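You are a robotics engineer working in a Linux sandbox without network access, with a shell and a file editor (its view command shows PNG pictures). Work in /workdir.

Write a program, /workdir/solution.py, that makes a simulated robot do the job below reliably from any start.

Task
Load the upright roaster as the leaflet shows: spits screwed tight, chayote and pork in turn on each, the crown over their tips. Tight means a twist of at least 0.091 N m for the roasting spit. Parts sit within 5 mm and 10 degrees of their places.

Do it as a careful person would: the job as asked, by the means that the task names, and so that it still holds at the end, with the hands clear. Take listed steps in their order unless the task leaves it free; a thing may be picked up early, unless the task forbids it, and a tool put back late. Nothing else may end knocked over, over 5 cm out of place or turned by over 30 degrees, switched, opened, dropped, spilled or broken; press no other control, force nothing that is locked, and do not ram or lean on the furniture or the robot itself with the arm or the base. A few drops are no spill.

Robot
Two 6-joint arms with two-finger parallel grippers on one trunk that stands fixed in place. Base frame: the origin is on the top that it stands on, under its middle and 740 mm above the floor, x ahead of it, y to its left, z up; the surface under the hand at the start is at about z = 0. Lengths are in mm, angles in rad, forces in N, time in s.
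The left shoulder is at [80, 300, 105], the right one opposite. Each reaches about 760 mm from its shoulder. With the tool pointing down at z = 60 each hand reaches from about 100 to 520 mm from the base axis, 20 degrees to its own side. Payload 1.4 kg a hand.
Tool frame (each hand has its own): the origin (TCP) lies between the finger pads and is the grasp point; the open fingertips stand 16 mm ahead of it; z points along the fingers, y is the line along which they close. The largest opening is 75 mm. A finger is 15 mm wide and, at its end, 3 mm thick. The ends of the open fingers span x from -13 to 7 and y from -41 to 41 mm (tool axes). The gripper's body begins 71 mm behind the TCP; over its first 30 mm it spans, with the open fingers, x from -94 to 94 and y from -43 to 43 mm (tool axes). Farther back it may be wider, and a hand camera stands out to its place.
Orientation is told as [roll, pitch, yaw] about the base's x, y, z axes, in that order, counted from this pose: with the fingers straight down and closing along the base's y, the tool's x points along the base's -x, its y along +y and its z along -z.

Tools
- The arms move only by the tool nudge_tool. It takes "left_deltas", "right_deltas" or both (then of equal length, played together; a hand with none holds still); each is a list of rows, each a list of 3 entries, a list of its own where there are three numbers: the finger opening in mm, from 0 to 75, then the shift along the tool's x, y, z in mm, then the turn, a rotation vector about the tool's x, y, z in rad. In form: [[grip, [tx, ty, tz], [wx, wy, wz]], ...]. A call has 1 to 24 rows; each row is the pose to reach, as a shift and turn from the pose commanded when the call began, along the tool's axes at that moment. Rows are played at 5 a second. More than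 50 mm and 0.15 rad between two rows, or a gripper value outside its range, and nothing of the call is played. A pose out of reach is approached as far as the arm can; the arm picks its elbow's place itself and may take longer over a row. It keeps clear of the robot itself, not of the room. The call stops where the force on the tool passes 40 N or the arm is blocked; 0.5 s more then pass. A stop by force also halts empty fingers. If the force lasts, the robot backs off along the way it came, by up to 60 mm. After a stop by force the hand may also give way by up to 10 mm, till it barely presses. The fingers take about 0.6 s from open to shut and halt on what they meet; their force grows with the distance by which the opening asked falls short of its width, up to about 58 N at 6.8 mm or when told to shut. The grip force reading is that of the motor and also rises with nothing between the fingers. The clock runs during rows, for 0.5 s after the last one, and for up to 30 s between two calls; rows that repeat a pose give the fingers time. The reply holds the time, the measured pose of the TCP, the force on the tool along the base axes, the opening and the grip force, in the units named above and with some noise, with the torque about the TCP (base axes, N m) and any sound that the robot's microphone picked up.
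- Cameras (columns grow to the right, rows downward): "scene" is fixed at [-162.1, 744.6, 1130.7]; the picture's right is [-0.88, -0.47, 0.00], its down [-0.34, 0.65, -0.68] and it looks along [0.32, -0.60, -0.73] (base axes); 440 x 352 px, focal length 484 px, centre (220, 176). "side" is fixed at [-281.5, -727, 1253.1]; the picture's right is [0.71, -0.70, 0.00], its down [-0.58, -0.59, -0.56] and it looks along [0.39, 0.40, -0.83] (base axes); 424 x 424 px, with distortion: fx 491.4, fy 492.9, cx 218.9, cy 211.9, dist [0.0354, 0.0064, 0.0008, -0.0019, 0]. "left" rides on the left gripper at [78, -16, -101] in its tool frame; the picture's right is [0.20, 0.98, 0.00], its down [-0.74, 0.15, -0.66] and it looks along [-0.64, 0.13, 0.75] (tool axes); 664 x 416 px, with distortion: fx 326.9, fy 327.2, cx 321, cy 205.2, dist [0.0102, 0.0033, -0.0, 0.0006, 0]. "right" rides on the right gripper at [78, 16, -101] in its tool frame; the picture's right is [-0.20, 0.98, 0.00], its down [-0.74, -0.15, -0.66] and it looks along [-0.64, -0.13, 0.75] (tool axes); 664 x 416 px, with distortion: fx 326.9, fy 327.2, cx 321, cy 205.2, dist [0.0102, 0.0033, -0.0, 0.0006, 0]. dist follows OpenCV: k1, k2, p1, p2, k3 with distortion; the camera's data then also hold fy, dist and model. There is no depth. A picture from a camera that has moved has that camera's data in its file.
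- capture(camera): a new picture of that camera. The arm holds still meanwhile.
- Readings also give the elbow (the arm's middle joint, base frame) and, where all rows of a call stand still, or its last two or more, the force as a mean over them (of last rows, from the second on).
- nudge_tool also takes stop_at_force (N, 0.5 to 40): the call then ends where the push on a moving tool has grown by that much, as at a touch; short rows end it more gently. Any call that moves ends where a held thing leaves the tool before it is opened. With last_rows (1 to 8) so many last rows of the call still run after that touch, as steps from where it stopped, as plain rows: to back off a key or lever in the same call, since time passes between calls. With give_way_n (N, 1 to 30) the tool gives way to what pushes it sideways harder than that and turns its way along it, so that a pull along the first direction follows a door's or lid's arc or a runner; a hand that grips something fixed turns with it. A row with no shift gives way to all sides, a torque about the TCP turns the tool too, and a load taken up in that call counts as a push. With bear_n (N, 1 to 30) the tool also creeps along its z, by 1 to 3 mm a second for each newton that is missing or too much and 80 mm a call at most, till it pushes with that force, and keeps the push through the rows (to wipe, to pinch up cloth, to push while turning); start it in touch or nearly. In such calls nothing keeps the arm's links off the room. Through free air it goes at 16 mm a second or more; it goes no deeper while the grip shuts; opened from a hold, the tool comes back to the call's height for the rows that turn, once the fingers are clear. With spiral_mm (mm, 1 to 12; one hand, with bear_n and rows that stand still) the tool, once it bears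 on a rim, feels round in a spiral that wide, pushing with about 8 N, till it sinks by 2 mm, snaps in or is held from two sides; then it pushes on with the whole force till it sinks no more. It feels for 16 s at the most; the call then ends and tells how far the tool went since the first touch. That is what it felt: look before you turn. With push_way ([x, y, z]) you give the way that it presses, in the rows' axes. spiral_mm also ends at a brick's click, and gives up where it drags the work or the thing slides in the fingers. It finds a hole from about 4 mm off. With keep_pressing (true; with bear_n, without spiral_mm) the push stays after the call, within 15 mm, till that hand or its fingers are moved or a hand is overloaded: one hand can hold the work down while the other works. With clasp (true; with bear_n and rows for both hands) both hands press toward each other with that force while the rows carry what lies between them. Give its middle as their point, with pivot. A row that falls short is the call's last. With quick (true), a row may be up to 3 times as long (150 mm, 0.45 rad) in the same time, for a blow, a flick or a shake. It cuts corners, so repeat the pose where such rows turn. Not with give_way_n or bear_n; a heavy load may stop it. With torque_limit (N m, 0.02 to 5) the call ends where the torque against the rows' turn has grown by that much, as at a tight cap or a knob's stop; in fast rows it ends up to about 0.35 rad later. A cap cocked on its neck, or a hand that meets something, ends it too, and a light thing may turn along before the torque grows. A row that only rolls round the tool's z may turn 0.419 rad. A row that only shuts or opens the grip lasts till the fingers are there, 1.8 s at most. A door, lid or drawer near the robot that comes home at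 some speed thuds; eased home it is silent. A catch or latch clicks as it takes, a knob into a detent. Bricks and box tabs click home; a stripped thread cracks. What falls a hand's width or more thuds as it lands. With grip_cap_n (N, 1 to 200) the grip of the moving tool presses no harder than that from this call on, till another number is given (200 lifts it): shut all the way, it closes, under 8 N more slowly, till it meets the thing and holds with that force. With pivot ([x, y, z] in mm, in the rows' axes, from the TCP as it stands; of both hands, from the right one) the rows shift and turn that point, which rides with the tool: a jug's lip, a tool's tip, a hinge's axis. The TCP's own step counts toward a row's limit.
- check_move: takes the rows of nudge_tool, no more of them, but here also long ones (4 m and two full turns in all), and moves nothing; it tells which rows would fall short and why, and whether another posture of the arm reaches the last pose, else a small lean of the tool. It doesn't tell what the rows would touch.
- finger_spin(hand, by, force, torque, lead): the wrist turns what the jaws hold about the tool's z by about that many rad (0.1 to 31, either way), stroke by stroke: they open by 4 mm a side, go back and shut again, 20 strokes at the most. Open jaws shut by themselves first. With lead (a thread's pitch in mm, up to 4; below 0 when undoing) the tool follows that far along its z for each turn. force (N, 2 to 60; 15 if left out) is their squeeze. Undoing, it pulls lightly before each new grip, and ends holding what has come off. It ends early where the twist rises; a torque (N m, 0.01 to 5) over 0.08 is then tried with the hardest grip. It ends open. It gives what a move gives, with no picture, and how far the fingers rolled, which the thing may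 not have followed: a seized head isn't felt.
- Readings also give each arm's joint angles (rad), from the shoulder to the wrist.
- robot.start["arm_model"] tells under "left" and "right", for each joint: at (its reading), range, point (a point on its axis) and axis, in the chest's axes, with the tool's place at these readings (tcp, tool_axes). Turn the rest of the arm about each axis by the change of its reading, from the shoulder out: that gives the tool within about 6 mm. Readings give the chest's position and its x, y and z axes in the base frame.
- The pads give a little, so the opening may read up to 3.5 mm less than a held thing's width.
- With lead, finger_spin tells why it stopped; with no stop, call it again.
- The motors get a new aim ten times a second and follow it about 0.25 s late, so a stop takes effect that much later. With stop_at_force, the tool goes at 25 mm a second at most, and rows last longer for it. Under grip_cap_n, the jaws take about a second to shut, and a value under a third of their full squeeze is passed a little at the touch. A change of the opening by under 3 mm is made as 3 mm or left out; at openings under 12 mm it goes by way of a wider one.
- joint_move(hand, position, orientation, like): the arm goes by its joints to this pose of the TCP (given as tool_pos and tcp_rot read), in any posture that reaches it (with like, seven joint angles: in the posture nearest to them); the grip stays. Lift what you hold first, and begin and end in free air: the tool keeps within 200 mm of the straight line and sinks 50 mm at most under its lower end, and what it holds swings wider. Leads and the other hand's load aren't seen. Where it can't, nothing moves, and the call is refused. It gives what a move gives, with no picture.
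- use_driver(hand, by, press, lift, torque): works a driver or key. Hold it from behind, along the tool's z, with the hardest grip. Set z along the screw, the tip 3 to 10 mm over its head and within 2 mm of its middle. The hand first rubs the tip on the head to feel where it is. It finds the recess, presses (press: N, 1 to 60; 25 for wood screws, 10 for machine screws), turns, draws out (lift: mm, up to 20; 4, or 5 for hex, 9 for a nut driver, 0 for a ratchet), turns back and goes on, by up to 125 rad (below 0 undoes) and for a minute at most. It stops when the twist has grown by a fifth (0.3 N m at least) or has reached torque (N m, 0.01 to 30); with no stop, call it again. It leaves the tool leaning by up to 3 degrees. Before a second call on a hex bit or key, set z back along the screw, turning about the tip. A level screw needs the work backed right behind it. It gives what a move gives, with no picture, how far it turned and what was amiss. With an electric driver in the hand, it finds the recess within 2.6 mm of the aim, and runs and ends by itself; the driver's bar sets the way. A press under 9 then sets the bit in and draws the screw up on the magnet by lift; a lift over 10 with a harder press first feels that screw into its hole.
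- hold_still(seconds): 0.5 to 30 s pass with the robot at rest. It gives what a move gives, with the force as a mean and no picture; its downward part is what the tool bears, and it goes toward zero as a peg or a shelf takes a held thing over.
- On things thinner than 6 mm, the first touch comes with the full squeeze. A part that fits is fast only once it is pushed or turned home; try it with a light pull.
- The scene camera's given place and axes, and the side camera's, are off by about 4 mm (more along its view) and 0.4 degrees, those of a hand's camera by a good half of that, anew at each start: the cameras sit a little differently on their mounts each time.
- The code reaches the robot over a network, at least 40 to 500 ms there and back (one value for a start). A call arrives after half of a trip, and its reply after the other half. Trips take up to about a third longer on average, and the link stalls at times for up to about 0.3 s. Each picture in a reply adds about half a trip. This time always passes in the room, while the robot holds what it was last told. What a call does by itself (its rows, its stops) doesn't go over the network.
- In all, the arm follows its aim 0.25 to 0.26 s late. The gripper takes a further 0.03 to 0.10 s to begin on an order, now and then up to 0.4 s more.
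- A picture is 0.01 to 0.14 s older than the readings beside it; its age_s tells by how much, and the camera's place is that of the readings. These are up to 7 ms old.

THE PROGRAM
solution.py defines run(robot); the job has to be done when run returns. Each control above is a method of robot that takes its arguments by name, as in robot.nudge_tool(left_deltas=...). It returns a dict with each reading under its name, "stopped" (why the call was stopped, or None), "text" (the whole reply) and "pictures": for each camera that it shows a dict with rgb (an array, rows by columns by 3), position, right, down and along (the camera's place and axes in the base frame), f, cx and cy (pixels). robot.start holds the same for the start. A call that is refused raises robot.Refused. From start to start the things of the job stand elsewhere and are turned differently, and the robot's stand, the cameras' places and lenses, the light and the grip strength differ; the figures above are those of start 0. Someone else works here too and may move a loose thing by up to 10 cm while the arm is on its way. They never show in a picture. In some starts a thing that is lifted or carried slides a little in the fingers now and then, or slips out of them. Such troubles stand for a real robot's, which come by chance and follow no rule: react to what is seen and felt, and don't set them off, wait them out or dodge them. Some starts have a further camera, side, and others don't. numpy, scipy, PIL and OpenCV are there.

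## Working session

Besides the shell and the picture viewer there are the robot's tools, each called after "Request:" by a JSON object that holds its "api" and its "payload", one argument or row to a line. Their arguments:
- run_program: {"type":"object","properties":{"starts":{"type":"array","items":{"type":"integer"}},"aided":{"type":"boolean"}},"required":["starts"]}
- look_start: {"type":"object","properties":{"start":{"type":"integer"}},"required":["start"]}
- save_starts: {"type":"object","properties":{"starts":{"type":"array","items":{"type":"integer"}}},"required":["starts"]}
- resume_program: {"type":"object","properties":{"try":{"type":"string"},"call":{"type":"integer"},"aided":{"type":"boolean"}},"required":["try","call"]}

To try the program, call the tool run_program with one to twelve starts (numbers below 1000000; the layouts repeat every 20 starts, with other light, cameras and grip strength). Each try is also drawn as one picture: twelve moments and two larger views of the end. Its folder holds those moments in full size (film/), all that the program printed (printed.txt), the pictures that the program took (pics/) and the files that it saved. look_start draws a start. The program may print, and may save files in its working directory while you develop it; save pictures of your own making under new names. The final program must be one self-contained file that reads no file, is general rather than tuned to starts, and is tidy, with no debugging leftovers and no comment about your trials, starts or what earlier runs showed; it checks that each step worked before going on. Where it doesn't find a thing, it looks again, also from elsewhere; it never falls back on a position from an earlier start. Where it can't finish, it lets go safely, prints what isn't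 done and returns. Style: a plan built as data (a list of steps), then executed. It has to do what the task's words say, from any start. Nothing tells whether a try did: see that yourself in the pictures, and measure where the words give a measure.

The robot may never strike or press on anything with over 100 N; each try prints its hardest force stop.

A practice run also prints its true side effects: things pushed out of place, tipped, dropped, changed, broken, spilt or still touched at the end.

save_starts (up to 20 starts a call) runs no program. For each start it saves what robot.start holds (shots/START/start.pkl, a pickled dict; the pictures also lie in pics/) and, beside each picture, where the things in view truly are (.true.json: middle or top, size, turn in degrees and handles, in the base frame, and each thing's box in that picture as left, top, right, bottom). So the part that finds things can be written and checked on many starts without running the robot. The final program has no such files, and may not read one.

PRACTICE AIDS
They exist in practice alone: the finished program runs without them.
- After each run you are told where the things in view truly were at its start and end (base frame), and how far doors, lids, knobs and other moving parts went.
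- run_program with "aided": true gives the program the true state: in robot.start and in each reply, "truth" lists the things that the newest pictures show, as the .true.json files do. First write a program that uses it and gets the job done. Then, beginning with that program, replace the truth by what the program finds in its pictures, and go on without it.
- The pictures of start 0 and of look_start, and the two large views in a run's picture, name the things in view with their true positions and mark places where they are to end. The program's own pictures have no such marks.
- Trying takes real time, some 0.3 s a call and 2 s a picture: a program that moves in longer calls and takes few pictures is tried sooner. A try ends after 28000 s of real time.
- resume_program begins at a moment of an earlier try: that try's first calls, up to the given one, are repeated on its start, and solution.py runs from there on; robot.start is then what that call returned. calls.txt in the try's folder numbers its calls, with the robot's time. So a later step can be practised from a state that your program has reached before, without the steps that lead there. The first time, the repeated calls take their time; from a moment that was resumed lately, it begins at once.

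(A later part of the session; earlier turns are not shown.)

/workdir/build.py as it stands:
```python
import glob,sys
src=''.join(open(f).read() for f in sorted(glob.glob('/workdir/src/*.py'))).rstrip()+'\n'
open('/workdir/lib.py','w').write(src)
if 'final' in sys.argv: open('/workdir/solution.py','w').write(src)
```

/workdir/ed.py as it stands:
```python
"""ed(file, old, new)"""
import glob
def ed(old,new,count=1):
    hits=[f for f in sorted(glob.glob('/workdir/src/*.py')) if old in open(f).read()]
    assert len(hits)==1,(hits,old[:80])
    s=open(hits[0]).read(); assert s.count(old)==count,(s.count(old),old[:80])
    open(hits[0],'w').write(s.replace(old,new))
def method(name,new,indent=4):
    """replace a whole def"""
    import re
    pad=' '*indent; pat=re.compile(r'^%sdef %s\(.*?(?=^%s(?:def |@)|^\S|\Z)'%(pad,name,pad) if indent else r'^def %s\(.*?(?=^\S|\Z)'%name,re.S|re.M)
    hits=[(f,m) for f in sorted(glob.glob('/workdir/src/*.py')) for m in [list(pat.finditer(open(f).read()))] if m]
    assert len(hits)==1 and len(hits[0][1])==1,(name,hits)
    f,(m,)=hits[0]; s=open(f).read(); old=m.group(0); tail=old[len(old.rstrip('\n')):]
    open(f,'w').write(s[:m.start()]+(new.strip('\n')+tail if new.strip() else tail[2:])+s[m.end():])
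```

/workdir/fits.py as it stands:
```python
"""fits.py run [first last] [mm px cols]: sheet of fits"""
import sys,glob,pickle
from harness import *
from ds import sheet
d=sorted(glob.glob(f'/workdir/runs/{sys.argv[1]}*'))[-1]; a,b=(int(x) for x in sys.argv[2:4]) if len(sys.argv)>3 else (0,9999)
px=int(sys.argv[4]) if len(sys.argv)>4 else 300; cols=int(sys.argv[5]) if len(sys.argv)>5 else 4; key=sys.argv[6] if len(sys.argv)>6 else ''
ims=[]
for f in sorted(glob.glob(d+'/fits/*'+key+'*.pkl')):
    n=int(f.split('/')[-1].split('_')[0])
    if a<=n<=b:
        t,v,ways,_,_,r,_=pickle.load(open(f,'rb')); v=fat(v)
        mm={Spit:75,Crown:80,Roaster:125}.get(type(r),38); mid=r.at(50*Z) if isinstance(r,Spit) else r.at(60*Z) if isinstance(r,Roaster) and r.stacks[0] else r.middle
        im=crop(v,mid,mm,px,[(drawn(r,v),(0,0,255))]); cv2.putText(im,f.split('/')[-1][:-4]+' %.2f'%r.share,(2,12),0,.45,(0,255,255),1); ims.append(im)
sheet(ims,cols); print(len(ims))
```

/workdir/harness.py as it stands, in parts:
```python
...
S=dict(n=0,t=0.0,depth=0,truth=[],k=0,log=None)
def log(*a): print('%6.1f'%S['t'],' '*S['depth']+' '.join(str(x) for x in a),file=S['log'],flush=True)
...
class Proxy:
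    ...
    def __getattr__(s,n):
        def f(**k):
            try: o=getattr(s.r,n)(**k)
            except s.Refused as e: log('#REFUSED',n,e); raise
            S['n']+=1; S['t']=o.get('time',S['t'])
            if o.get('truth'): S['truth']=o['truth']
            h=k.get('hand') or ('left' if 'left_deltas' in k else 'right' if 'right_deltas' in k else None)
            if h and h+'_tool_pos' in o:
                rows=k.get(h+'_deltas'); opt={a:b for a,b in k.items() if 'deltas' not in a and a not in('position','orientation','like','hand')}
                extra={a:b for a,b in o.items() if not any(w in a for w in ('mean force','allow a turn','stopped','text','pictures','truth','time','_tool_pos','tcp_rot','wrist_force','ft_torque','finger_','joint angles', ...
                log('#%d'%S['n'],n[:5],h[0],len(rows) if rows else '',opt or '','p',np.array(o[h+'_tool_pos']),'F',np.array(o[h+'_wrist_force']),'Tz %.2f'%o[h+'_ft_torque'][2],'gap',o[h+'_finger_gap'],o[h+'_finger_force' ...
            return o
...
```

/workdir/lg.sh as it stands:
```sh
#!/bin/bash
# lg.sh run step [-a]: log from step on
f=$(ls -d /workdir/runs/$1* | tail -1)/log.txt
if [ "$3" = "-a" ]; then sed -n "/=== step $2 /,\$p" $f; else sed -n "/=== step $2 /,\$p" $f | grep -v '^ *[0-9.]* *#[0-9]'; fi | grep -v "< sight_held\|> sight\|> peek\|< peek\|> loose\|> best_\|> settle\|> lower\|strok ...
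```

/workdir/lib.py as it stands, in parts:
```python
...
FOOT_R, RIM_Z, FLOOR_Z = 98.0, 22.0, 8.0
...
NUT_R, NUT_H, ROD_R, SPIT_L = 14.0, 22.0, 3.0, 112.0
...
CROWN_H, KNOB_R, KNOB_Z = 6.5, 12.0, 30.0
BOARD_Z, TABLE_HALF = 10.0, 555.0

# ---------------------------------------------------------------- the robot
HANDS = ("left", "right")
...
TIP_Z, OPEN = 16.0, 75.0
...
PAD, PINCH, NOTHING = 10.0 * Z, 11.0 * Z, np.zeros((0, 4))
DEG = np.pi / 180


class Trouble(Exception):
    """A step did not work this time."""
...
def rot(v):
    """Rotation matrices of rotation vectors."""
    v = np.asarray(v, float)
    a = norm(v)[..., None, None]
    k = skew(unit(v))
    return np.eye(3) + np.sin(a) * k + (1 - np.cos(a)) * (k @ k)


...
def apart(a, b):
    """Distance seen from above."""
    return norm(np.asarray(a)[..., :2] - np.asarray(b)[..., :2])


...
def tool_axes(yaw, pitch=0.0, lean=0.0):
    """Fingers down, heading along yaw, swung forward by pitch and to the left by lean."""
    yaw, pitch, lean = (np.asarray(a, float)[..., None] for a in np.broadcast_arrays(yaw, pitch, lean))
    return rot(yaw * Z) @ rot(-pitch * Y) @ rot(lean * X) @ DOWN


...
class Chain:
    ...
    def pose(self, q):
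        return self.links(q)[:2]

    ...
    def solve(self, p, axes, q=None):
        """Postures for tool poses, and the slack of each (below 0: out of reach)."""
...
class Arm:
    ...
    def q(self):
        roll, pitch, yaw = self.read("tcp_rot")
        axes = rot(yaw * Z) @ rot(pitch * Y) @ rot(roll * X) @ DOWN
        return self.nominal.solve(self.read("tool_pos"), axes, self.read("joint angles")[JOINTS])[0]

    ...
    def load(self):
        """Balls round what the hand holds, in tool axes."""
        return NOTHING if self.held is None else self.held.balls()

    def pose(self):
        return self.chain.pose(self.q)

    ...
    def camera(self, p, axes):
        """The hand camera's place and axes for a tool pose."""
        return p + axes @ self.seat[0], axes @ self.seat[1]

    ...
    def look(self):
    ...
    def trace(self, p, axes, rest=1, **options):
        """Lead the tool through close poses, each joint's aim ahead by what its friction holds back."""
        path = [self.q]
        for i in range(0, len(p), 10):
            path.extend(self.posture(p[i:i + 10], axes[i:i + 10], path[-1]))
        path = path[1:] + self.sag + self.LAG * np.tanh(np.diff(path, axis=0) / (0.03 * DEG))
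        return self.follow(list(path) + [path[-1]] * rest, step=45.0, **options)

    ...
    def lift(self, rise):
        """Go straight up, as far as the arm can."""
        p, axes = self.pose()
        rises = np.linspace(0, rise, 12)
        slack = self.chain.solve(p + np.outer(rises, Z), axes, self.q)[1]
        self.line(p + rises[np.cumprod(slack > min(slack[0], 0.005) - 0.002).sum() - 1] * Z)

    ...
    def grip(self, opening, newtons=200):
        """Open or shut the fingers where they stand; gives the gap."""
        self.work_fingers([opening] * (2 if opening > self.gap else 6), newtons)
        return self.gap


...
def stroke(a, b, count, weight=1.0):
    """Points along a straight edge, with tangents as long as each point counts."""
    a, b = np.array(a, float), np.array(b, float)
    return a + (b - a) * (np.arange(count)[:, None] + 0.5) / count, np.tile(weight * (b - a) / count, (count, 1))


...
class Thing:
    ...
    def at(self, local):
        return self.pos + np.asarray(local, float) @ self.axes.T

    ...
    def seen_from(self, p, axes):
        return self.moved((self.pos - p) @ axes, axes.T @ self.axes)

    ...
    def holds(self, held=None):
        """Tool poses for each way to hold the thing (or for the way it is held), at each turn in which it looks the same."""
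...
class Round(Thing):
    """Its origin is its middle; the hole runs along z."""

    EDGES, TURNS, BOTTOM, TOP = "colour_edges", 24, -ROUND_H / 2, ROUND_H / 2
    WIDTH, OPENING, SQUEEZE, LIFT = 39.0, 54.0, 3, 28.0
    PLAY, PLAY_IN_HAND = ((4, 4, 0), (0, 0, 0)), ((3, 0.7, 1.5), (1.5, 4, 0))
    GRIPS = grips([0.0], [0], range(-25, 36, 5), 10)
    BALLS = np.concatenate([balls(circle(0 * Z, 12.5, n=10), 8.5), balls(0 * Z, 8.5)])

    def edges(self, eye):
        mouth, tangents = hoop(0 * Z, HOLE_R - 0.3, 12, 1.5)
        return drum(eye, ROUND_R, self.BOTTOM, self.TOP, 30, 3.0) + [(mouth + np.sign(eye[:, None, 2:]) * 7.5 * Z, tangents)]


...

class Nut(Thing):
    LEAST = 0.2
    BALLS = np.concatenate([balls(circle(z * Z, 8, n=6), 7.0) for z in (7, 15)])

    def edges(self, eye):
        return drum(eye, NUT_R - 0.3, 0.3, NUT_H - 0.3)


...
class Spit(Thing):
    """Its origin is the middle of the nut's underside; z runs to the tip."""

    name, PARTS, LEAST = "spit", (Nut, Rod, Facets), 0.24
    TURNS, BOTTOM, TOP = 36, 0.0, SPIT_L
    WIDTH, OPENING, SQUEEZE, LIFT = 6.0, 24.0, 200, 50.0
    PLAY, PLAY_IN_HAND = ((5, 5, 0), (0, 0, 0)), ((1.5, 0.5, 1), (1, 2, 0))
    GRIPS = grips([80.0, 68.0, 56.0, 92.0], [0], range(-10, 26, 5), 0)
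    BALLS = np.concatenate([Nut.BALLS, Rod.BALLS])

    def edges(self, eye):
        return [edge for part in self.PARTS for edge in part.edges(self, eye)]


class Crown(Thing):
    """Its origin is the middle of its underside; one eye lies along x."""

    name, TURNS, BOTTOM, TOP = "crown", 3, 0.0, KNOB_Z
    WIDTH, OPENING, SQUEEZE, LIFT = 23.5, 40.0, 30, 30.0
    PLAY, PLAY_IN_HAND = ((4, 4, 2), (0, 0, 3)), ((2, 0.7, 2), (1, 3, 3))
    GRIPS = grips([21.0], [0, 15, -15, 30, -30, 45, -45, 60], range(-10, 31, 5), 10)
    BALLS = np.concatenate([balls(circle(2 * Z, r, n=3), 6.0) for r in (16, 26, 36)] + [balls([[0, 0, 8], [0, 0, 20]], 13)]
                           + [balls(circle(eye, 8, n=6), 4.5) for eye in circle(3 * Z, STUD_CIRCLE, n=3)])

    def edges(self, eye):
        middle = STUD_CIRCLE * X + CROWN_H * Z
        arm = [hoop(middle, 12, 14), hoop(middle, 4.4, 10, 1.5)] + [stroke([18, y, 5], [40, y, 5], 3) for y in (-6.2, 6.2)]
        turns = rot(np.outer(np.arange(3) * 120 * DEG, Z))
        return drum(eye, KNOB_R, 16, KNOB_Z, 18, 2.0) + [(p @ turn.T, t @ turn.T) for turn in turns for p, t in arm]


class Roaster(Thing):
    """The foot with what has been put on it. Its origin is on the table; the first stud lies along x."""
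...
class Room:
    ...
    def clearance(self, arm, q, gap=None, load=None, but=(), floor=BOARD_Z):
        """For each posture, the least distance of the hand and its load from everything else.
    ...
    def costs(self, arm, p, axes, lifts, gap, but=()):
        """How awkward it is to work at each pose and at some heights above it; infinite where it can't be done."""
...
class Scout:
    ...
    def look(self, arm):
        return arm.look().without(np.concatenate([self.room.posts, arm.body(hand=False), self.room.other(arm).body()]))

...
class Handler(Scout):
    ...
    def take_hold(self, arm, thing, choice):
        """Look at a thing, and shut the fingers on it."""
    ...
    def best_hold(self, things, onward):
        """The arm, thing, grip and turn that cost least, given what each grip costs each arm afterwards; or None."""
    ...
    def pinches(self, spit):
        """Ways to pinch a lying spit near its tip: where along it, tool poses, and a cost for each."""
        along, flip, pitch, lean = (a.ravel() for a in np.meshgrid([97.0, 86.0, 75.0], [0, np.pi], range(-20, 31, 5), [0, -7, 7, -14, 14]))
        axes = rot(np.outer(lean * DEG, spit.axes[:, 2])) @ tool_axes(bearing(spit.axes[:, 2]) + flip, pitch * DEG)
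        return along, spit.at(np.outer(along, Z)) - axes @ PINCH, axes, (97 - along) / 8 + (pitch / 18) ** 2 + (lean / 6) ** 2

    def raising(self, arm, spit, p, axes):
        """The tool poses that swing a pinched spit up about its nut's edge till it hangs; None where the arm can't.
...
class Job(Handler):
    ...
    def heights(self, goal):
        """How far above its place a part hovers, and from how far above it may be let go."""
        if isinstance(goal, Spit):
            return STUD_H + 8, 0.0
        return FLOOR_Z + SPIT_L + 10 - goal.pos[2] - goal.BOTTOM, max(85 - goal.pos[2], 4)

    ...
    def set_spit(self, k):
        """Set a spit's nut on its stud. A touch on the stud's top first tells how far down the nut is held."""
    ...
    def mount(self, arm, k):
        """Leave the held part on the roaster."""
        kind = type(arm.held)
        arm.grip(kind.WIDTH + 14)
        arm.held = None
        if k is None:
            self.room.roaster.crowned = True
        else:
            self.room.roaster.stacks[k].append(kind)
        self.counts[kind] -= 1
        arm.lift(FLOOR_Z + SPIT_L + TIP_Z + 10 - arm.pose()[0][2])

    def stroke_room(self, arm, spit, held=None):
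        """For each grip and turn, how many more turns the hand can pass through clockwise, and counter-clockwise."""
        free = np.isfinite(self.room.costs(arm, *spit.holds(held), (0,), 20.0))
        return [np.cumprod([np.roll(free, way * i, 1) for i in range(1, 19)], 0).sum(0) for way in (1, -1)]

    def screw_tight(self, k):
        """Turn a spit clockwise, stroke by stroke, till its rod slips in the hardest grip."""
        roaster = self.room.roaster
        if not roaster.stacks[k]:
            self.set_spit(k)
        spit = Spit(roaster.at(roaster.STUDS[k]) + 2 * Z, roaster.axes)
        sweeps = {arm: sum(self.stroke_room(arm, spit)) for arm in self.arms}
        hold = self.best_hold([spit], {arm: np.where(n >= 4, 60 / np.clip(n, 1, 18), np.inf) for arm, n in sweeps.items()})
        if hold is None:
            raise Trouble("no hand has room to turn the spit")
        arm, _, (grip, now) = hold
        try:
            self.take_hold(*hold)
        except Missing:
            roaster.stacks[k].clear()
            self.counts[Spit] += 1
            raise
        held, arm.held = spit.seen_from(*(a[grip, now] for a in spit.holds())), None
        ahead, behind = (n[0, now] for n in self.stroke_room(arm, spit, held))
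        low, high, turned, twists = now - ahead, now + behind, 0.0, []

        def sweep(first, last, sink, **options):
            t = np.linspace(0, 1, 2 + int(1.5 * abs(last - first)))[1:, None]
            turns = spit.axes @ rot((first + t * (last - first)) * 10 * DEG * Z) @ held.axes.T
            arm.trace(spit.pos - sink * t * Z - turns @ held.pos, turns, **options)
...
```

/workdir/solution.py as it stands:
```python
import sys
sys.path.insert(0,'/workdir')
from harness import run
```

```bash
cd /workdir && cat > e2.py <<'E'
from ed import *
method('grips','''
def grips(heights, pitches, best_pitch, yaws=(0,), leans=(0,)):
    """Ways to hold a thing round its axis: the pads' heights, the tool's axes, and a cost for each."""
    height, yaw, pitch, lean = (a.ravel() for a in np.meshgrid(heights, yaws, pitches, leans))
    cost = ((pitch - best_pitch) / 20) ** 2 + ((height - heights[0]) / 30) ** 2 + (yaw / 40) ** 2 + (lean / 4) ** 2
    return height, tool_axes(yaw * DEG, pitch * DEG, lean * DEG), cost
''',0)
ed("grips([0.0], [0], range(-25, 36, 5), 10)","grips([0.0], range(-25, 36, 5), 10)")
ed("grips([80.0, 68.0, 56.0, 92.0], [0], range(-10, 26, 5), 0)","grips([80.0, 68.0, 56.0, 92.0], range(-10, 26, 5), 0)")
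ed("grips([21.0], [0, 15, -15, 30, -30, 45, -45, 60], range(-10, 31, 5), 10)","grips([21.0], range(-10, 31, 5), 10, yaws=range(-45, 61, 15))")
ed('''class Nut(Thing):
    LEAST = 0.2
''','''class Nut(Thing):
    """A spit's lower end. The hand leans so that the rod passes between its slide and its camera."""

    name, LEAST, TURNS = "nut", 0.2, 36
    WIDTH, OPENING, SQUEEZE, LIFT = 27.5, 42.0, 200, 18.0
    GRIPS = grips([14.0], [-15, -19, -23], -19, leans=[0, -4, 4, -8, 8])
''')
E
python3 e2.py; python3 build.py; cat > t42.py <<'E'
import pickle,json,glob
from lib import *
np.set_printoptions(precision=2,suppress=True,linewidth=170)
i,job,truth=pickle.load(open('runs/035_start23/ck_0205.pkl','rb'))
room=job.room; room.things=[]
for s in range(20):
    T=json.load(open(glob.glob(f'/workdir/shots/{s}/pics/*scene.true.json')[0])); T=T['things'] if isinstance(T,dict) else T
    f=[t for t in T if 'foot' in t['name']][0]
    r=room.roaster=room.ground.foot=Roaster(f['centre'],(f['yaw']+90)*DEG); room.ground.leaflet.pos=np.array([535.,f['centre'][1],0])
    reaches = np.min([apart(r.at(r.STUDS), arm.chain.base) for arm in job.arms], 0); r.axes = r.axes @ rot(np.argmax(reaches) * 120 * DEG * Z)
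    out=[]
    for k in range(3):
        r.stacks[k].append(Spit); nut=Nut(r.at(r.STUDS[k]),r.axes); best=None
        bal=r.balls; 
        r.balls=lambda: (lambda b:b[(apart(b[:,:3],nut.pos)>12)|(b[:,2]>32)])(bal())
        for arm in job.arms:
            c=room.costs(arm,*nut.holds(),(0,18),42.)+Nut.GRIPS[2][:,None]
            c=np.max([np.roll(c,i,1) for i in range(3)],0)
            g,t=np.unravel_index(np.argmin(c),c.shape)
            if best is None or c.min()<best[0]: best=(c.min(),arm.name[0],g,int(np.isfinite(c).any(0).sum()))
        del r.balls
        out.append('%.1f %s g%d n%d'%best+' d%.0f'%min(apart(nut.pos,a.chain.base) for a in job.arms))
    print(s,out)
E
python3 t42.py
```

```text
0 ['1.8 r g5 n12 d363', '1.4 r g5 n15 d314', '3.4 r g0 n9 d274']
1 ['1.3 l g10 n9 d443', '1.8 l g0 n15 d354', '3.3 r g0 n8 d379']
2 ['1.3 l g5 n8 d443', '3.2 r g11 n3 d433', '3.3 r g0 n3 d363']
3 ['1.7 r g5 n12 d383', '3.1 r g0 n8 d350', '3.4 r g0 n9 d293']
4 ['1.5 l g10 n10 d416', '1.4 l g5 n15 d327', '3.3 l g0 n6 d388']
5 ['1.4 r g10 n8 d422', '2.0 l g0 n12 d396', '3.3 r g0 n9 d333']
6 ['1.2 r g5 n10 d409', '1.9 l g0 n11 d392', '3.3 r g0 n8 d322']
7 ['1.7 r g5 n10 d405', '1.3 r g5 n15 d315', '3.1 r g0 n6 d364']
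8 ['1.9 r g0 n12 d382', '1.2 r g5 n15 d300', '3.0 r g0 n10 d318']
9 ['1.7 r g10 n12 d370', '1.7 r g10 n14 d327', '3.4 r g0 n10 d281']
10 ['1.9 l g5 n19 d350', '1.2 l g5 n16 d275', '3.0 l g0 n10 d277']
11 ['1.4 r g10 n8 d422', '2.0 l g0 n12 d396', '3.3 r g0 n9 d333']
12 ['1.7 l g10 n12 d366', '1.2 l g5 n16 d277', '3.0 l g0 n12 d321']
13 ['1.5 r g5 n5 d460', '1.4 l g5 n7 d405', '3.6 r g0 n1 d373']
14 ['1.8 r g0 n12 d350', '1.3 r g10 n15 d286', '3.4 r g0 n9 d268']
15 ['1.9 r g5 n9 d393', '1.2 r g5 n15 d321', '3.3 r g0 n9 d315']
16 ['1.3 r g5 n10 d422', '2.0 l g0 n11 d402', '3.3 r g0 n8 d334']
17 ['1.3 r g10 n7 d416', '2.2 l g5 n4 d405', '3.3 r g0 n8 d331']
18 ['1.7 r g10 n12 d370', '1.7 r g10 n14 d327', '3.4 r g0 n10 d281']
19 ['1.3 l g5 n9 d441', '1.5 r g5 n13 d352', '3.2 r g0 n5 d396']
```

```bash
cd /workdir && cat > e3.py <<'E'
from ed import *
method('stroke_room','''
    def stroke_room(self, arm, part, held=None):
        """For each grip and turn, how many more turns the hand can pass through clockwise, and counter-clockwise."""
        free = np.isfinite(self.room.costs(arm, *part.holds(held), (0,), part.OPENING))
        return [np.cumprod([np.roll(free, way * i, 1) for i in range(1, 19)], 0).sum(0) for way in (1, -1)]

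    def wind(self, part, degrees, twist):
        """Turn a spit on its stud clockwise by one of its parts, stroke by stroke. Tells whether it came to resist with some twist."""
        rooms = {arm: self.stroke_room(arm, part) for arm in self.arms}
        hold = self.best_hold([part], {arm: np.where(ahead >= 2, min(degrees / 20, 60) / np.clip(ahead + behind, 1, 18), np.inf)
                                       for arm, (ahead, behind) in rooms.items()})
        if hold is None:
            raise Trouble(f"no hand has room to turn the {part.name}")
        arm, _, (grip, now) = hold
        self.take_hold(*hold)
        held, arm.held = part.seen_from(*(a[grip, now] for a in part.holds())), None
        ahead, behind = (n[0, now] for n in self.stroke_room(arm, part, held))
        low, high = now - max(ahead, 2), now + behind

        def sweep(first, last, sink, **options):
            t = np.linspace(0, 1, 2 + int(max(1.5 * abs(last - first), 10)))[1:, None]
            turns = part.axes @ rot((first + t * (last - first)) * 10 * DEG * Z) @ held.axes.T
            return arm.trace(part.pos - sink * t * Z - turns @ held.pos, turns, **options)

        while True:
            resists = sweep(now, low, 0.5, torque_limit=twist)
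            degrees -= 10 * (now - low)
            arm.grip(part.OPENING - 4)
            if resists or degrees <= 0:
                break
            sweep(low, high, 0.0)
            now = high
            if abs(arm.grip(0) - part.WIDTH) > 3.5:
                raise Trouble(f"the {part.name} is no longer between the fingers")
        arm.lift(FLOOR_Z + SPIT_L + TIP_Z + 10 - arm.pose()[0][2])
        return resists
''')
method('screw_tight','''
    def screw_tight(self, k):
        """Run a spit down its thread by the rod, which then slips in the fingers, and tighten it by the nut."""
        roaster = self.room.roaster
        if not roaster.stacks[k]:
            self.set_spit(k)
        try:
            for degrees in (1300, 720):
                self.wind(Spit(roaster.at(roaster.STUDS[k]) + 2 * Z, roaster.axes), degrees, 0.08)
                if self.wind(Nut(roaster.at(roaster.STUDS[k]), roaster.axes), 100, TWIST):
                    return
        except Missing:
            roaster.stacks[k].clear()
            self.counts[Spit] += 1
            raise
        raise Trouble("the spit doesn't get tight")
''')
ed('''BOARD_Z, TABLE_HALF = 10.0, 555.0
''','''BOARD_Z, TABLE_HALF = 10.0, 555.0
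TWIST = 0.15  # N m, well over the 0.091 that counts as tight
''')
E
python3 e3.py; python3 build.py; cat > x_tq.py <<'E'
from lib import *
def main(job,log,S):
    roaster=job.room.roaster; k=0
    def yaw(): 
        job.worker.look(); return [(t['centre'],t['yaw']) for t in S['truth'] if 'foot' in t['name'] or 'spit' in t['name'] and t['tilt']<5]
    log('=== step 2 ')
    for lim in (.12,.15,.2,.28,.4):
        try: r=job.wind(Nut(roaster.at(roaster.STUDS[k]), roaster.axes), 10, lim)
        except Trouble as e: r=e
        print(lim,r,yaw())
E
sed -i "s/'mean force','allow a turn'/'mean force','allow a turn'/" harness.py; cat cfg.json
```

```text
{"tries":2,"resume":["035_start23",205],"script":"x_tq"}
```

Request:
{"api": "resume_program", "payload": {
  "try": "runs/035_start23",
  "call": 205,
  "aided": true
}}

```text
start 23: the program ran to its end; ended at 476 s after 2 calls; force stops 0; side effects: none; picture: runs/038_start23/film.png
truly, at the start (base frame, mm): roaster foot middle [335.0, -100.0, 11.0], turned -91.0 degrees; chayote round middle [281.0, 340.0, 15.0], turned 161.0 degrees; pork round middle [236.0, -377.0, 19.0], turned 75.0 degrees; chayote round middle [174.0, 118.0, 9.0], turned 90.0 degrees; pork round middle [324.0, -310.0, 19.0], turned -90.0 degrees; chayote round middle [239.0, 171.0, 19.0], turned -77.0 degrees; pork round middle [248.0, -499.0, 19.0], turned 140.0 degrees; chayote round middle [260.0, 96.0, 19.0], turned 17.0 degrees; pork round middle [324.0, -390.0, 19.0], turned -90.0 degrees; chayote round middle [156.0, 202.0, 9.0], turned -59.0 degrees; pork round middle [172.0, -520.0, 9.0], turned 13.0 degrees; chayote round middle [322.0, 184.0, 19.0], turned 8.0 degrees; pork round middle [388.0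, -469.0, 19.0], turned 28.0 degrees; roaster crown middle [438.0, -346.0, 25.0], turned -59.0 degrees; roasting spit middle [446.0, 181.0, 20.0], turned 83.0 degrees; roasting spit middle [357.0, 309.0, 20.0], turned 93.0 degrees
truly, at the end (base frame, mm): roaster foot middle [336.0, -100.0, 11.0], turned -91.0 degrees; chayote round middle [281.0, 340.0, 15.0], turned 161.0 degrees; pork round middle [236.0, -377.0, 19.0], turned 75.0 degrees; chayote round middle [174.0, 118.0, 9.0], turned 90.0 degrees; pork round middle [324.0, -310.0, 19.0], turned -90.0 degrees; chayote round middle [239.0, 171.0, 19.0], turned -77.0 degrees; pork round middle [248.0, -499.0, 19.0], turned 140.0 degrees; chayote round middle [260.0, 96.0, 19.0], turned 17.0 degrees; pork round middle [324.0, -390.0, 19.0], turned -90.0 degrees; chayote round middle [156.0, 202.0, 9.0], turned -59.0 degrees; pork round middle [172.0, -520.0, 9.0], turned 13.0 degrees; pork round middle [388.0, -469.0, 19.0], turned 28.0 degrees; roaster crown middle [438.0, -346.0, 25.0], turned -59.0 degrees; roasting spit middle [446.0, 181.0, 20.0], turned 82.0 degrees; roasting spit middle [388.0, -101.0, 64.0], turned 114.0 degrees; roasting spit middle [481.0, 53.0, 16.0], turned -149.0 degrees
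"/workdir/harness.py", line 44, in g
    try: r=f(self,*a,**k)
           ~^^^^^^^^^^^^^
  File "/workdir/lib.py", line 1847, in wind
    self.take_hold(*hold)
    ~~~~~~~~~~~~~~^^^^^^^
  File "/workdir/harness.py", line 44, in g
    try: r=f(self,*a,**k)
           ~^^^^^^^^^^^^^
  File "/workdir/lib.py", line 1565, in take_hold
    self.sight(thing, self.peek(self.use(arm), p + thing.LIFT * Z, axes, thing.balls()[:, :3]), thing.PLAY)
                                                                                                ^^^^^^^^^^
AttributeError: 'Nut' object has no attribute 'PLAY'
```

```bash
cd /workdir && python3 - <<'E'
from ed import *
ed('''    WIDTH, OPENING, SQUEEZE, LIFT = 27.5, 42.0, 200, 18.0
''','''    WIDTH, OPENING, SQUEEZE, LIFT = 27.5, 42.0, 200, 18.0
    PLAY = (2.5, 2.5, 0), (0, 0, 0)
''')
E
python3 build.py
```

```text
(no output)
```

Request:
{"api": "resume_program", "payload": {
  "try": "runs/035_start23",
  "call": 205,
  "aided": true
}}

```text
start 23: the program ran to its end; ended at 525 s after 40 calls; force stops 0; side effects: roaster spit is still touched; picture: runs/039_start23/film.png
truly, at the start (base frame, mm): roaster foot middle [335.0, -100.0, 11.0], turned -91.0 degrees; chayote round middle [281.0, 340.0, 15.0], turned 161.0 degrees; pork round middle [236.0, -377.0, 19.0], turned 75.0 degrees; chayote round middle [174.0, 118.0, 9.0], turned 90.0 degrees; pork round middle [324.0, -310.0, 19.0], turned -90.0 degrees; chayote round middle [239.0, 171.0, 19.0], turned -77.0 degrees; pork round middle [248.0, -499.0, 19.0], turned 140.0 degrees; chayote round middle [260.0, 96.0, 19.0], turned 17.0 degrees; pork round middle [324.0, -390.0, 19.0], turned -90.0 degrees; chayote round middle [156.0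, 202.0, 9.0], turned -59.0 degrees; pork round middle [172.0, -520.0, 9.0], turned 13.0 degrees; chayote round middle [322.0, 184.0, 19.0], turned 8.0 degrees; pork round middle [388.0, -469.0, 19.0], turned 28.0 degrees; roaster crown middle [438.0, -346.0, 25.0], turned -59.0 degrees; roasting spit middle [446.0, 181.0, 20.0], turned 83.0 degrees; roasting spit middle [357.0, 309.0, 20.0], turned 93.0 degrees
truly, at the end (base frame, mm): roaster foot middle [336.0, -100.0, 11.0], turned -91.0 degrees; chayote round middle [281.0, 340.0, 15.0], turned 161.0 degrees; pork round middle [236.0, -377.0, 19.0], turned 75.0 degrees; chayote round middle [174.0, 118.0, 9.0], turned 90.0 degrees; pork round middle [324.0, -310.0, 19.0], turned -90.0 degrees; chayote round middle [239.0, 171.0, 19.0], turned -77.0 degrees; pork round middle [248.0, -499.0, 19.0], turned 140.0 degrees; chayote round middle [260.0, 96.0, 19.0], turned 17.0 degrees; pork round middle [324.0, -390.0, 19.0], turned -90.0 degrees; chayote round middle [156.0, 202.0, 9.0], turned -59.0 degrees; pork round middle [172.0, -520.0, 9.0], turned 13.0 degrees; pork round middle [388.0, -469.0, 19.0], turned 28.0 degrees; roaster crown middle [438.0, -346.0, 25.0], turned -59.0 degrees; roasting spit middle [446.0, 181.0, 20.0], turned 82.0 degrees; roasting spit middle [388.0, -101.0, 64.0], turned 115.0 degrees; roasting spit middle [481.0, 53.0, 16.0], turned -149.0 degrees
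0.12 the right hand doesn't reach there [([336.0, -100.0, 11.0], -91.0), ([388.0, -101.0, 64.0], 115.0)]
0.15 the right hand doesn't reach there [([336.0, -100.0, 11.0], -91.0), ([388.0, -101.0, 64.0], 115.0)]
0.2 the right hand doesn't reach there [([336.0, -100.0, 11.0], -91.0), ([388.0, -101.0, 64.0], 115.0)]
0.28 the right hand doesn't reach there [([336.0, -100.0, 11.0], -91.0), ([388.0, -101.0, 64.0], 115.0)]
0.4 the right hand doesn't reach there [([336.0, -100.0, 11.0], -91.0), ([388.0, -101.0, 64.0], 115.0)]
```

```bash
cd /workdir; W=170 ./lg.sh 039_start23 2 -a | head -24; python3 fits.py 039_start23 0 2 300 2
```

```text
 0.0 === step 2 
 0.0 > wind nut@[389.7 -101.5 8.] tilt0 yaw-1 10 0.12
 0.0 < best_hold [right,nut@[389.7 -101.5 8.] tilt0 yaw-1,[5,14]]
 0.0 > take_hold right nut@[389.7 -101.5 8.] tilt0 yaw-1 [5,14]
 475.8 #206 r 9 p [384.4 -109.4 45.2] F [0.4 -0.1 1.3] Tz -0.01 gap 75.0 0.0 
 475.8 fit 207_001_nut nut@[391.2 -99.3 8.] tilt0 yaw-1 moved [1.5 2.1 0.] turn [0. 0. 0.] share 0.48 
 478.0 #208 r 3 p [385.8 -107. 43.9] F [-1.8 -2.1 -0.6] Tz -0.01 gap 41.9 0.0 
 479.1 #209 r 2 p [387.9 -106.3 44.5] F [-0.2 -1. 0.5] Tz 0.04 gap 41.9 0.1 
 479.1 < settle [0.4 -0.3 -0.1]
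 480.6 #210 r 3 {'s': 8} p [386.6 -106.6 31.6] F [-1.2 -1.9 1.] Tz 0.04 gap 41.9 0.1 
 482.5 #211 r 6 {'s': 4} p [389.2 -106.4 28.4] F [0.6 -0.1 1.3] Tz 0.02 gap 41.9 0.1 
 484.6 #212 r 6 p [387.3 -108.2 27.9] F [-3.6 -1.8 2.6] Tz -0.01 gap 27.0 58.0 
 484.6 < wind TROUBLE the right hand doesn't reach there
 484.6 > wind nut@[389.7 -101.5 8.] tilt0 yaw-1 10 0.15
 484.6 < best_hold [right,nut@[389.7 -101.5 8.] tilt0 yaw-1,[5,14]]
 484.6 > take_hold right nut@[389.7 -101.5 8.] tilt0 yaw-1 [5,14]
 486.6 #214 r 3 p [386.9 -109.7 43.7] F [-0.5 -1.6 -1.] Tz -0.04 gap 74.7 0.2 
 486.6 fit 215_002_nut nut@[391.8 -100.6 8.] tilt0 yaw-1 moved [2.1 0.9 0.] turn [0. 0. 0.] share 0.45 
 488.3 #216 r 3 p [387.3 -109.7 44.] F [-1.4 -1.9 -1.] Tz -0.02 gap 41.8 0.1 
 489.5 #217 r 2 p [387.5 -109.1 44.7] F [-2.3 -2. 0.2] Tz -0.04 gap 41.8 0.0 
 490.6 #218 r 2 p [387.8 -109. 45.1] F [-1.9 -1.8 -0.6] Tz 0.01 gap 41.8 0.0 
 491.7 #219 r 2 p [387.7 -107.4 44.8] F [-1.1 -2. -0.6] Tz 0.02 gap 41.8 0.1 
 491.7 < settle [-0.5 -0.2 0.2]
 493.0 #220 r 3 {'s': 8} p [387.8 -107.2 31.8] F [-0.1 -0.9 1.5] Tz 0.03 gap 41.8 0.0 Traceback (most recent call last):
  File "/workdir/fits.py", line 14, in <module>
    sheet(ims,cols); print(len(ims))
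    ~~~~~^^^^^^^^^^
  File "/workdir/ds.py", line 14, in sheet
    h=max(i.shape[0] for i in ims); w=max(i.shape[1] for i in ims)
ValueError: max() iterable argument is empty
```

```bash
cd /workdir && python3 - <<'E'
from ed import *
ed('''        arm, _, (grip, now) = hold
        self.take_hold(*hold)
        held, arm.held = part.seen_from(*(a[grip, now] for a in part.holds())), None
        ahead, behind = (n[0, now] for n in self.stroke_room(arm, part, held))
        low, high = now - max(ahead, 2), now + behind
''','''        arm, _, choice = hold
        self.take_hold(*hold)
        held, arm.held = part.seen_from(*(a[choice] for a in part.holds())), None
        now, low, high = 0, -rooms[arm][0][choice], rooms[arm][1][choice]
''')
ed('''    def stroke_room(self, arm, part, held=None):''','''    def stroke_room(self, arm, part):''')
ed("*part.holds(held), (0,), part.OPENING))","*part.holds(), (0,), part.OPENING))")
E
python3 build.py; cat fits.py; python3 fits.py 039_start23 207 216 300 2
```

```text
"""fits.py run [first last] [mm px cols]: sheet of fits"""
import sys,glob,pickle
from harness import *
from ds import sheet
d=sorted(glob.glob(f'/workdir/runs/{sys.argv[1]}*'))[-1]; a,b=(int(x) for x in sys.argv[2:4]) if len(sys.argv)>3 else (0,9999)
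px=int(sys.argv[4]) if len(sys.argv)>4 else 300; cols=int(sys.argv[5]) if len(sys.argv)>5 else 4; key=sys.argv[6] if len(sys.argv)>6 else ''
ims=[]
for f in sorted(glob.glob(d+'/fits/*'+key+'*.pkl')):
    n=int(f.split('/')[-1].split('_')[0])
    if a<=n<=b:
        t,v,ways,_,_,r,_=pickle.load(open(f,'rb')); v=fat(v)
        mm={Spit:75,Crown:80,Roaster:125}.get(type(r),38); mid=r.at(50*Z) if isinstance(r,Spit) else r.at(60*Z) if isinstance(r,Roaster) and r.stacks[0] else r.middle
        im=crop(v,mid,mm,px,[(drawn(r,v),(0,0,255))]); cv2.putText(im,f.split('/')[-1][:-4]+' %.2f'%r.share,(2,12),0,.45,(0,255,255),1); ims.append(im)
sheet(ims,cols); print(len(ims))
2
```

View /workdir/v/a.png

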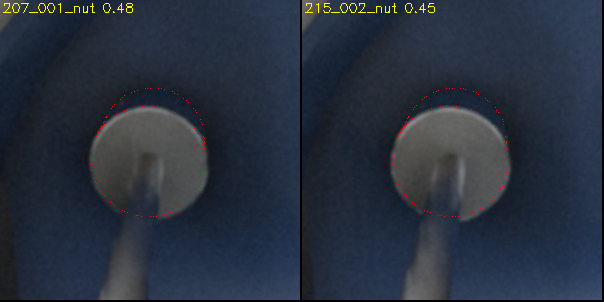

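Request:
{"api": "resume_program", "payload": {
  "try": "runs/035_start23",
  "call": 205,
  "aided": true
}}

```text
start 23: the program ran to its end; ended at 565 s after 61 calls; force stops 0; side effects: none; picture: runs/040_start23/film.png
truly, at the start (base frame, mm): roaster foot middle [335.0, -100.0, 11.0], turned -91.0 degrees; chayote round middle [281.0, 340.0, 15.0], turned 161.0 degrees; pork round middle [236.0, -377.0, 19.0], turned 75.0 degrees; chayote round middle [174.0, 118.0, 9.0], turned 90.0 degrees; pork round middle [324.0, -310.0, 19.0], turned -90.0 degrees; chayote round middle [239.0, 171.0, 19.0], turned -77.0 degrees; pork round middle [248.0, -499.0, 19.0], turned 140.0 degrees; chayote round middle [260.0, 96.0, 19.0], turned 17.0 degrees; pork round middle [324.0, -390.0, 19.0], turned -90.0 degrees; chayote round middle [156.0, 202.0, 9.0], turned -59.0 degrees; pork round middle [172.0, -520.0, 9.0], turned 13.0 degrees; chayote round middle [322.0, 184.0, 19.0], turned 8.0 degrees; pork round middle [388.0, -469.0, 19.0], turned 28.0 degrees; roaster crown middle [438.0, -346.0, 25.0], turned -59.0 degrees; roasting spit middle [446.0, 181.0, 20.0], turned 83.0 degrees; roasting spit middle [357.0, 309.0, 20.0], turned 93.0 degrees
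truly, at the end (base frame, mm): roaster foot middle [336.0, -100.0, 11.0], turned -91.0 degrees; chayote round middle [281.0, 340.0, 15.0], turned 161.0 degrees; pork round middle [236.0, -377.0, 19.0], turned 75.0 degrees; chayote round middle [174.0, 118.0, 9.0], turned 90.0 degrees; pork round middle [324.0, -310.0, 19.0], turned -90.0 degrees; chayote round middle [239.0, 171.0, 19.0], turned -77.0 degrees; pork round middle [248.0, -499.0, 19.0], turned 140.0 degrees; chayote round middle [260.0, 96.0, 19.0], turned 17.0 degrees; pork round middle [324.0, -390.0, 19.0], turned -90.0 degrees; chayote round middle [156.0, 202.0, 9.0], turned -59.0 degrees; pork round middle [172.0, -520.0, 9.0], turned 13.0 degrees; pork round middle [388.0, -469.0, 19.0], turned 28.0 degrees; roaster crown middle [438.0, -346.0, 25.0], turned -59.0 degrees; roasting spit middle [446.0, 181.0, 20.0], turned 82.0 degrees; roasting spit middle [388.0, -101.0, 64.0], turned 104.0 degrees; roasting spit middle [481.0, 53.0, 16.0], turned -149.0 degrees
0.12 True [([336.0, -100.0, 11.0], -91.0), ([388.0, -101.0, 64.0], 113.0)]
0.15 True [([336.0, -100.0, 11.0], -91.0), ([388.0, -101.0, 64.0], 111.0)]
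0.2 True [([336.0, -100.0, 11.0], -91.0), ([388.0, -101.0, 64.0], 103.0)]
0.28 True [([336.0, -100.0, 11.0], -91.0), ([388.0, -101.0, 64.0], 104.0)]
0.4 True [([336.0, -100.0, 11.0], -91.0), ([388.0, -101.0, 64.0], 104.0)]
```

```bash
cd /workdir && W=200 ./lg.sh 040_start23 2 -a | grep -A3 -B1 torque_l | cut -c1-190
```

```text
 485.2 #213 r 6 p [387. -107.7 27.9] F [0.6 0.5 3.7] Tz 0.00 gap 27.0 58.7 
 486.3 #214 r 12 {'torque_limit': 0.12} p [387. -107.9 28.4] F [1.7 3.6 2.6] Tz -0.18 gap 27.0 58.0 STOP 3 (right hand): the torque grew by the amount asked
 487.2 #215 joint r p [387.1 -108. 28.4] F [-0.1 0.5 0.8] Tz -0.12 gap 27.0 58.3 
 488.4 #216 r 2 p [387.2 -108.1 28.4] F [0.1 -0.6 0.1] Tz 0.02 gap 38.1 0.0 
 492.5 #217 r 16 p [387.8 -108.5 140.2] F [-2.3 -1.6 -1.9] Tz 0.01 gap 38.1 0.0 
--
 503.1 #225 r 6 p [387. -107.1 27.3] F [-1.1 -1.7 3.6] Tz 0.00 gap 27.0 58.3 
 504.2 #226 r 12 {'torque_limit': 0.15} p [386.7 -107.5 27.8] F [2.7 3.4 3.6] Tz -0.18 gap 27.0 57.3 STOP 3 (right hand): the torque grew by the amount asked
 505.1 #227 joint r p [386.8 -107.6 27.8] F [0.2 0.9 -0.2] Tz -0.11 gap 27.0 58.1 
 506.4 #228 r 2 p [386.9 -107.7 27.8] F [0. 0. 0.1] Tz -0.01 gap 38.1 0.0 
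 510.3 #229 r 16 p [387.1 -109.9 139.6] F [-0.6 -0.1 -1.9] Tz 0.00 gap 38.1 0.0 
--
 519.9 #236 r 6 p [387.4 -108.3 27.] F [-0.6 0.7 3.3] Tz -0.03 gap 27.0 58.1 
 521.6 #237 r 12 {'torque_limit': 0.2} p [387. -108.2 28.2] F [2.1 3.6 4.2] Tz -0.13 gap 27.0 58.0 STOP 3 (right hand): the torque grew by the amount asked
 522.5 #238 joint r p [387. -108.2 28.2] F [0.2 1. 0.9] Tz -0.12 gap 27.0 57.9 
 523.8 #239 r 2 p [386.9 -108.2 28.2] F [-0.5 0.1 -0.5] Tz 0.00 gap 38.1 0.0 
 527.7 #240 r 16 p [387.9 -109.1 141.2] F [-2.4 -3.2 -1.7] Tz 0.02 gap 38.1 0.1 
--
 538.5 #248 r 6 p [387.6 -108.4 27.1] F [-2. -2.2 1.4] Tz 0.02 gap 27.0 58.4 
 539.6 #249 r 12 {'torque_limit': 0.28} p [387.4 -108.3 27.9] F [2.1 3.7 3.5] Tz -0.20 gap 27.0 58.1 STOP 3 (right hand): the torque grew by the amount asked
 540.5 #250 joint r p [387.5 -108.3 27.9] F [0.7 0.7 0.] Tz -0.05 gap 27.0 58.1 
 541.8 #251 r 2 p [387.5 -108.3 27.9] F [0.1 0.8 0.] Tz 0.01 gap 38.1 0.1 
 545.8 #252 r 16 p [388.7 -109.9 139.7] F [-1.7 -2.2 -1.6] Tz -0.03 gap 38.1 0.1 
--
 557.5 #261 r 6 p [385.9 -106.8 26.4] F [-2.7 -2.7 2.5] Tz 0.10 gap 27.0 57.6 
 558.7 #262 r 12 {'torque_limit': 0.4} p [385.9 -107.2 26.9] F [1.7 2.4 1.5] Tz -0.19 gap 27.2 58.1 STOP 3 (right hand): the torque grew by the amount asked
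 559.7 #263 joint r p [386.3 -107.2 26.8] F [-0.3 0.3 1.2] Tz -0.05 gap 27.0 57.9 
 560.9 #264 r 2 p [385.6 -107.9 26.1] F [1.6 1.8 0.2] Tz 0.03 gap 38.1 0.1 
 564.9 #265 r 16 p [387. -109.4 139.1] F [-0.1 0.1 -2.2] Tz 0.01 gap 38.1 0.1 
```

```bash
cd /workdir
cat > e4.py <<'E'
from ed import *
method('wind','''
    def wind(self, part, degrees, pace, **options):
        """Turn a spit on its stud clockwise by one of its parts, stroke by stroke. Tells whether a stop on torque ended it."""
        rooms = {arm: self.stroke_room(arm, part) for arm in self.arms}
        hold = self.best_hold([part], {arm: np.where(ahead >= 2, degrees / 20 / np.clip(ahead + behind, 1, 18), np.inf)
                                       for arm, (ahead, behind) in rooms.items()})
        if hold is None:
            raise Trouble(f"no hand has room to turn the {part.name}")
        arm, _, choice = hold
        self.take_hold(*hold)
        held, arm.held = part.seen_from(*(a[choice] for a in part.holds())), None
        now, low, high = 0, -10 * rooms[arm][0][choice], 10 * rooms[arm][1][choice]

        def sweep(first, last, step, **options):
            angles = np.linspace(first, last, 2 + int(abs(last - first) / step))[1:]
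            turns = part.axes @ rot(np.outer(angles * DEG, Z)) @ held.axes.T
            return arm.trace(part.pos - turns @ held.pos, turns, **options)

        while True:
            stopped = sweep(now, max(low, now - max(degrees, 20)), pace, **options)
            degrees -= now - low
            arm.grip(part.OPENING - 4)
            if stopped or degrees <= 0:
                break
            now = min(high, low + degrees + 10)
            sweep(low, now, STROKE_PACE)
            if abs(arm.grip(0) - part.WIDTH) > 3.5:
                raise Trouble(f"the {part.name} is no longer between the fingers")
        self.withdraw(arm)
        return stopped
''')
ed('''                self.wind(Spit(roaster.at(roaster.STUDS[k]) + 2 * Z, roaster.axes), degrees, 0.08)
                if self.wind(Nut(roaster.at(roaster.STUDS[k]), roaster.axes), 100, TWIST):''',
'''                self.wind(Spit(roaster.at(roaster.STUDS[k]) + Z, roaster.axes), degrees, STROKE_PACE)
                if self.wind(Nut(roaster.at(roaster.STUDS[k]), roaster.axes), 80, 1.2, torque_limit=TWIST):''')
ed('''TWIST = 0.15  # N m, well over the 0.091 that counts as tight
''','''TWIST = 0.2  # N m, well over the 0.091 that counts as tight
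''')
ed('''DEG = np.pi / 180
''','''DEG = np.pi / 180
STROKE_PACE = 6.7  # degrees a row
''')
ed('''        self.counts[kind] -= 1
        arm.lift(FLOOR_Z + SPIT_L + TIP_Z + 10 - arm.pose()[0][2])
''','''        self.counts[kind] -= 1
        self.withdraw(arm)

    def withdraw(self, arm):
        """Draw the open fingers up over the tips."""
        arm.lift(FLOOR_Z + SPIT_L + TIP_Z + 10 - arm.pose()[0][2])
''')
E
python3 e4.py; python3 build.py; cat > t43.py <<'E'
import pickle,json,glob
from lib import *
np.set_printoptions(precision=2,suppress=True,linewidth=170)
i,job,truth=pickle.load(open('runs/035_start23/ck_0338.pkl','rb'))
sp=[t for t in job.room.things if isinstance(t,Spit)][0]; print(sp.pos,sp.at(SPIT_L*Z),job.room.ground.leaflet.pos,job.room.roaster.pos,[(b[0],b[2]) for b in job.room.ground.boards])
for arm in job.arms:
    al,p,axes,c=job.pinches(sp); q,sl=arm.chain.solve(p,axes); ok=sl>.02
    cl=job.room.clearance(arm,q[ok],20.,NOTHING,[sp],None) if ok.any() else []
    print(arm.name,ok.sum(),np.sort(cl)[::-1][:10])
    cs=c+job.room.costs(arm,p,axes,(0,30),20.,[sp]); I=np.argsort(cs)[:10]; print(cs[I],[job.raising(arm,sp,p[i],axes[i]) is not None for i in I])
E
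python3 t43.py
```

```text
[502.47 109.16  27.41] [467.28   6.2    0.87] [537.32 -92.51   1.  ] [339.74 -95.86   0.  ] [(array([366.82, 195.57,   0.  ]), array([141.65, 164.55])), (array([ 364.46, -378.56,    0.  ]), array([166. , 140.5]))]
left 191 [11.5  11.   10.54 10.15 10.03 10.01  9.81  9.51  9.44  9.44]
[1.7  1.78 2.7  2.96 3.02 3.07 3.11 3.13 3.16 3.19] [False, False, False, False, False, False, False, False, False, False]
right 50 [6.95 6.89 6.85 6.3  6.01 5.97 5.81 5.8  5.64 5.48]
[4.58 4.95 5.52 5.86 6.29 6.32 6.92 7.04 7.81 7.84] [False, False, False, False, False, False, False, False, False, False]
```

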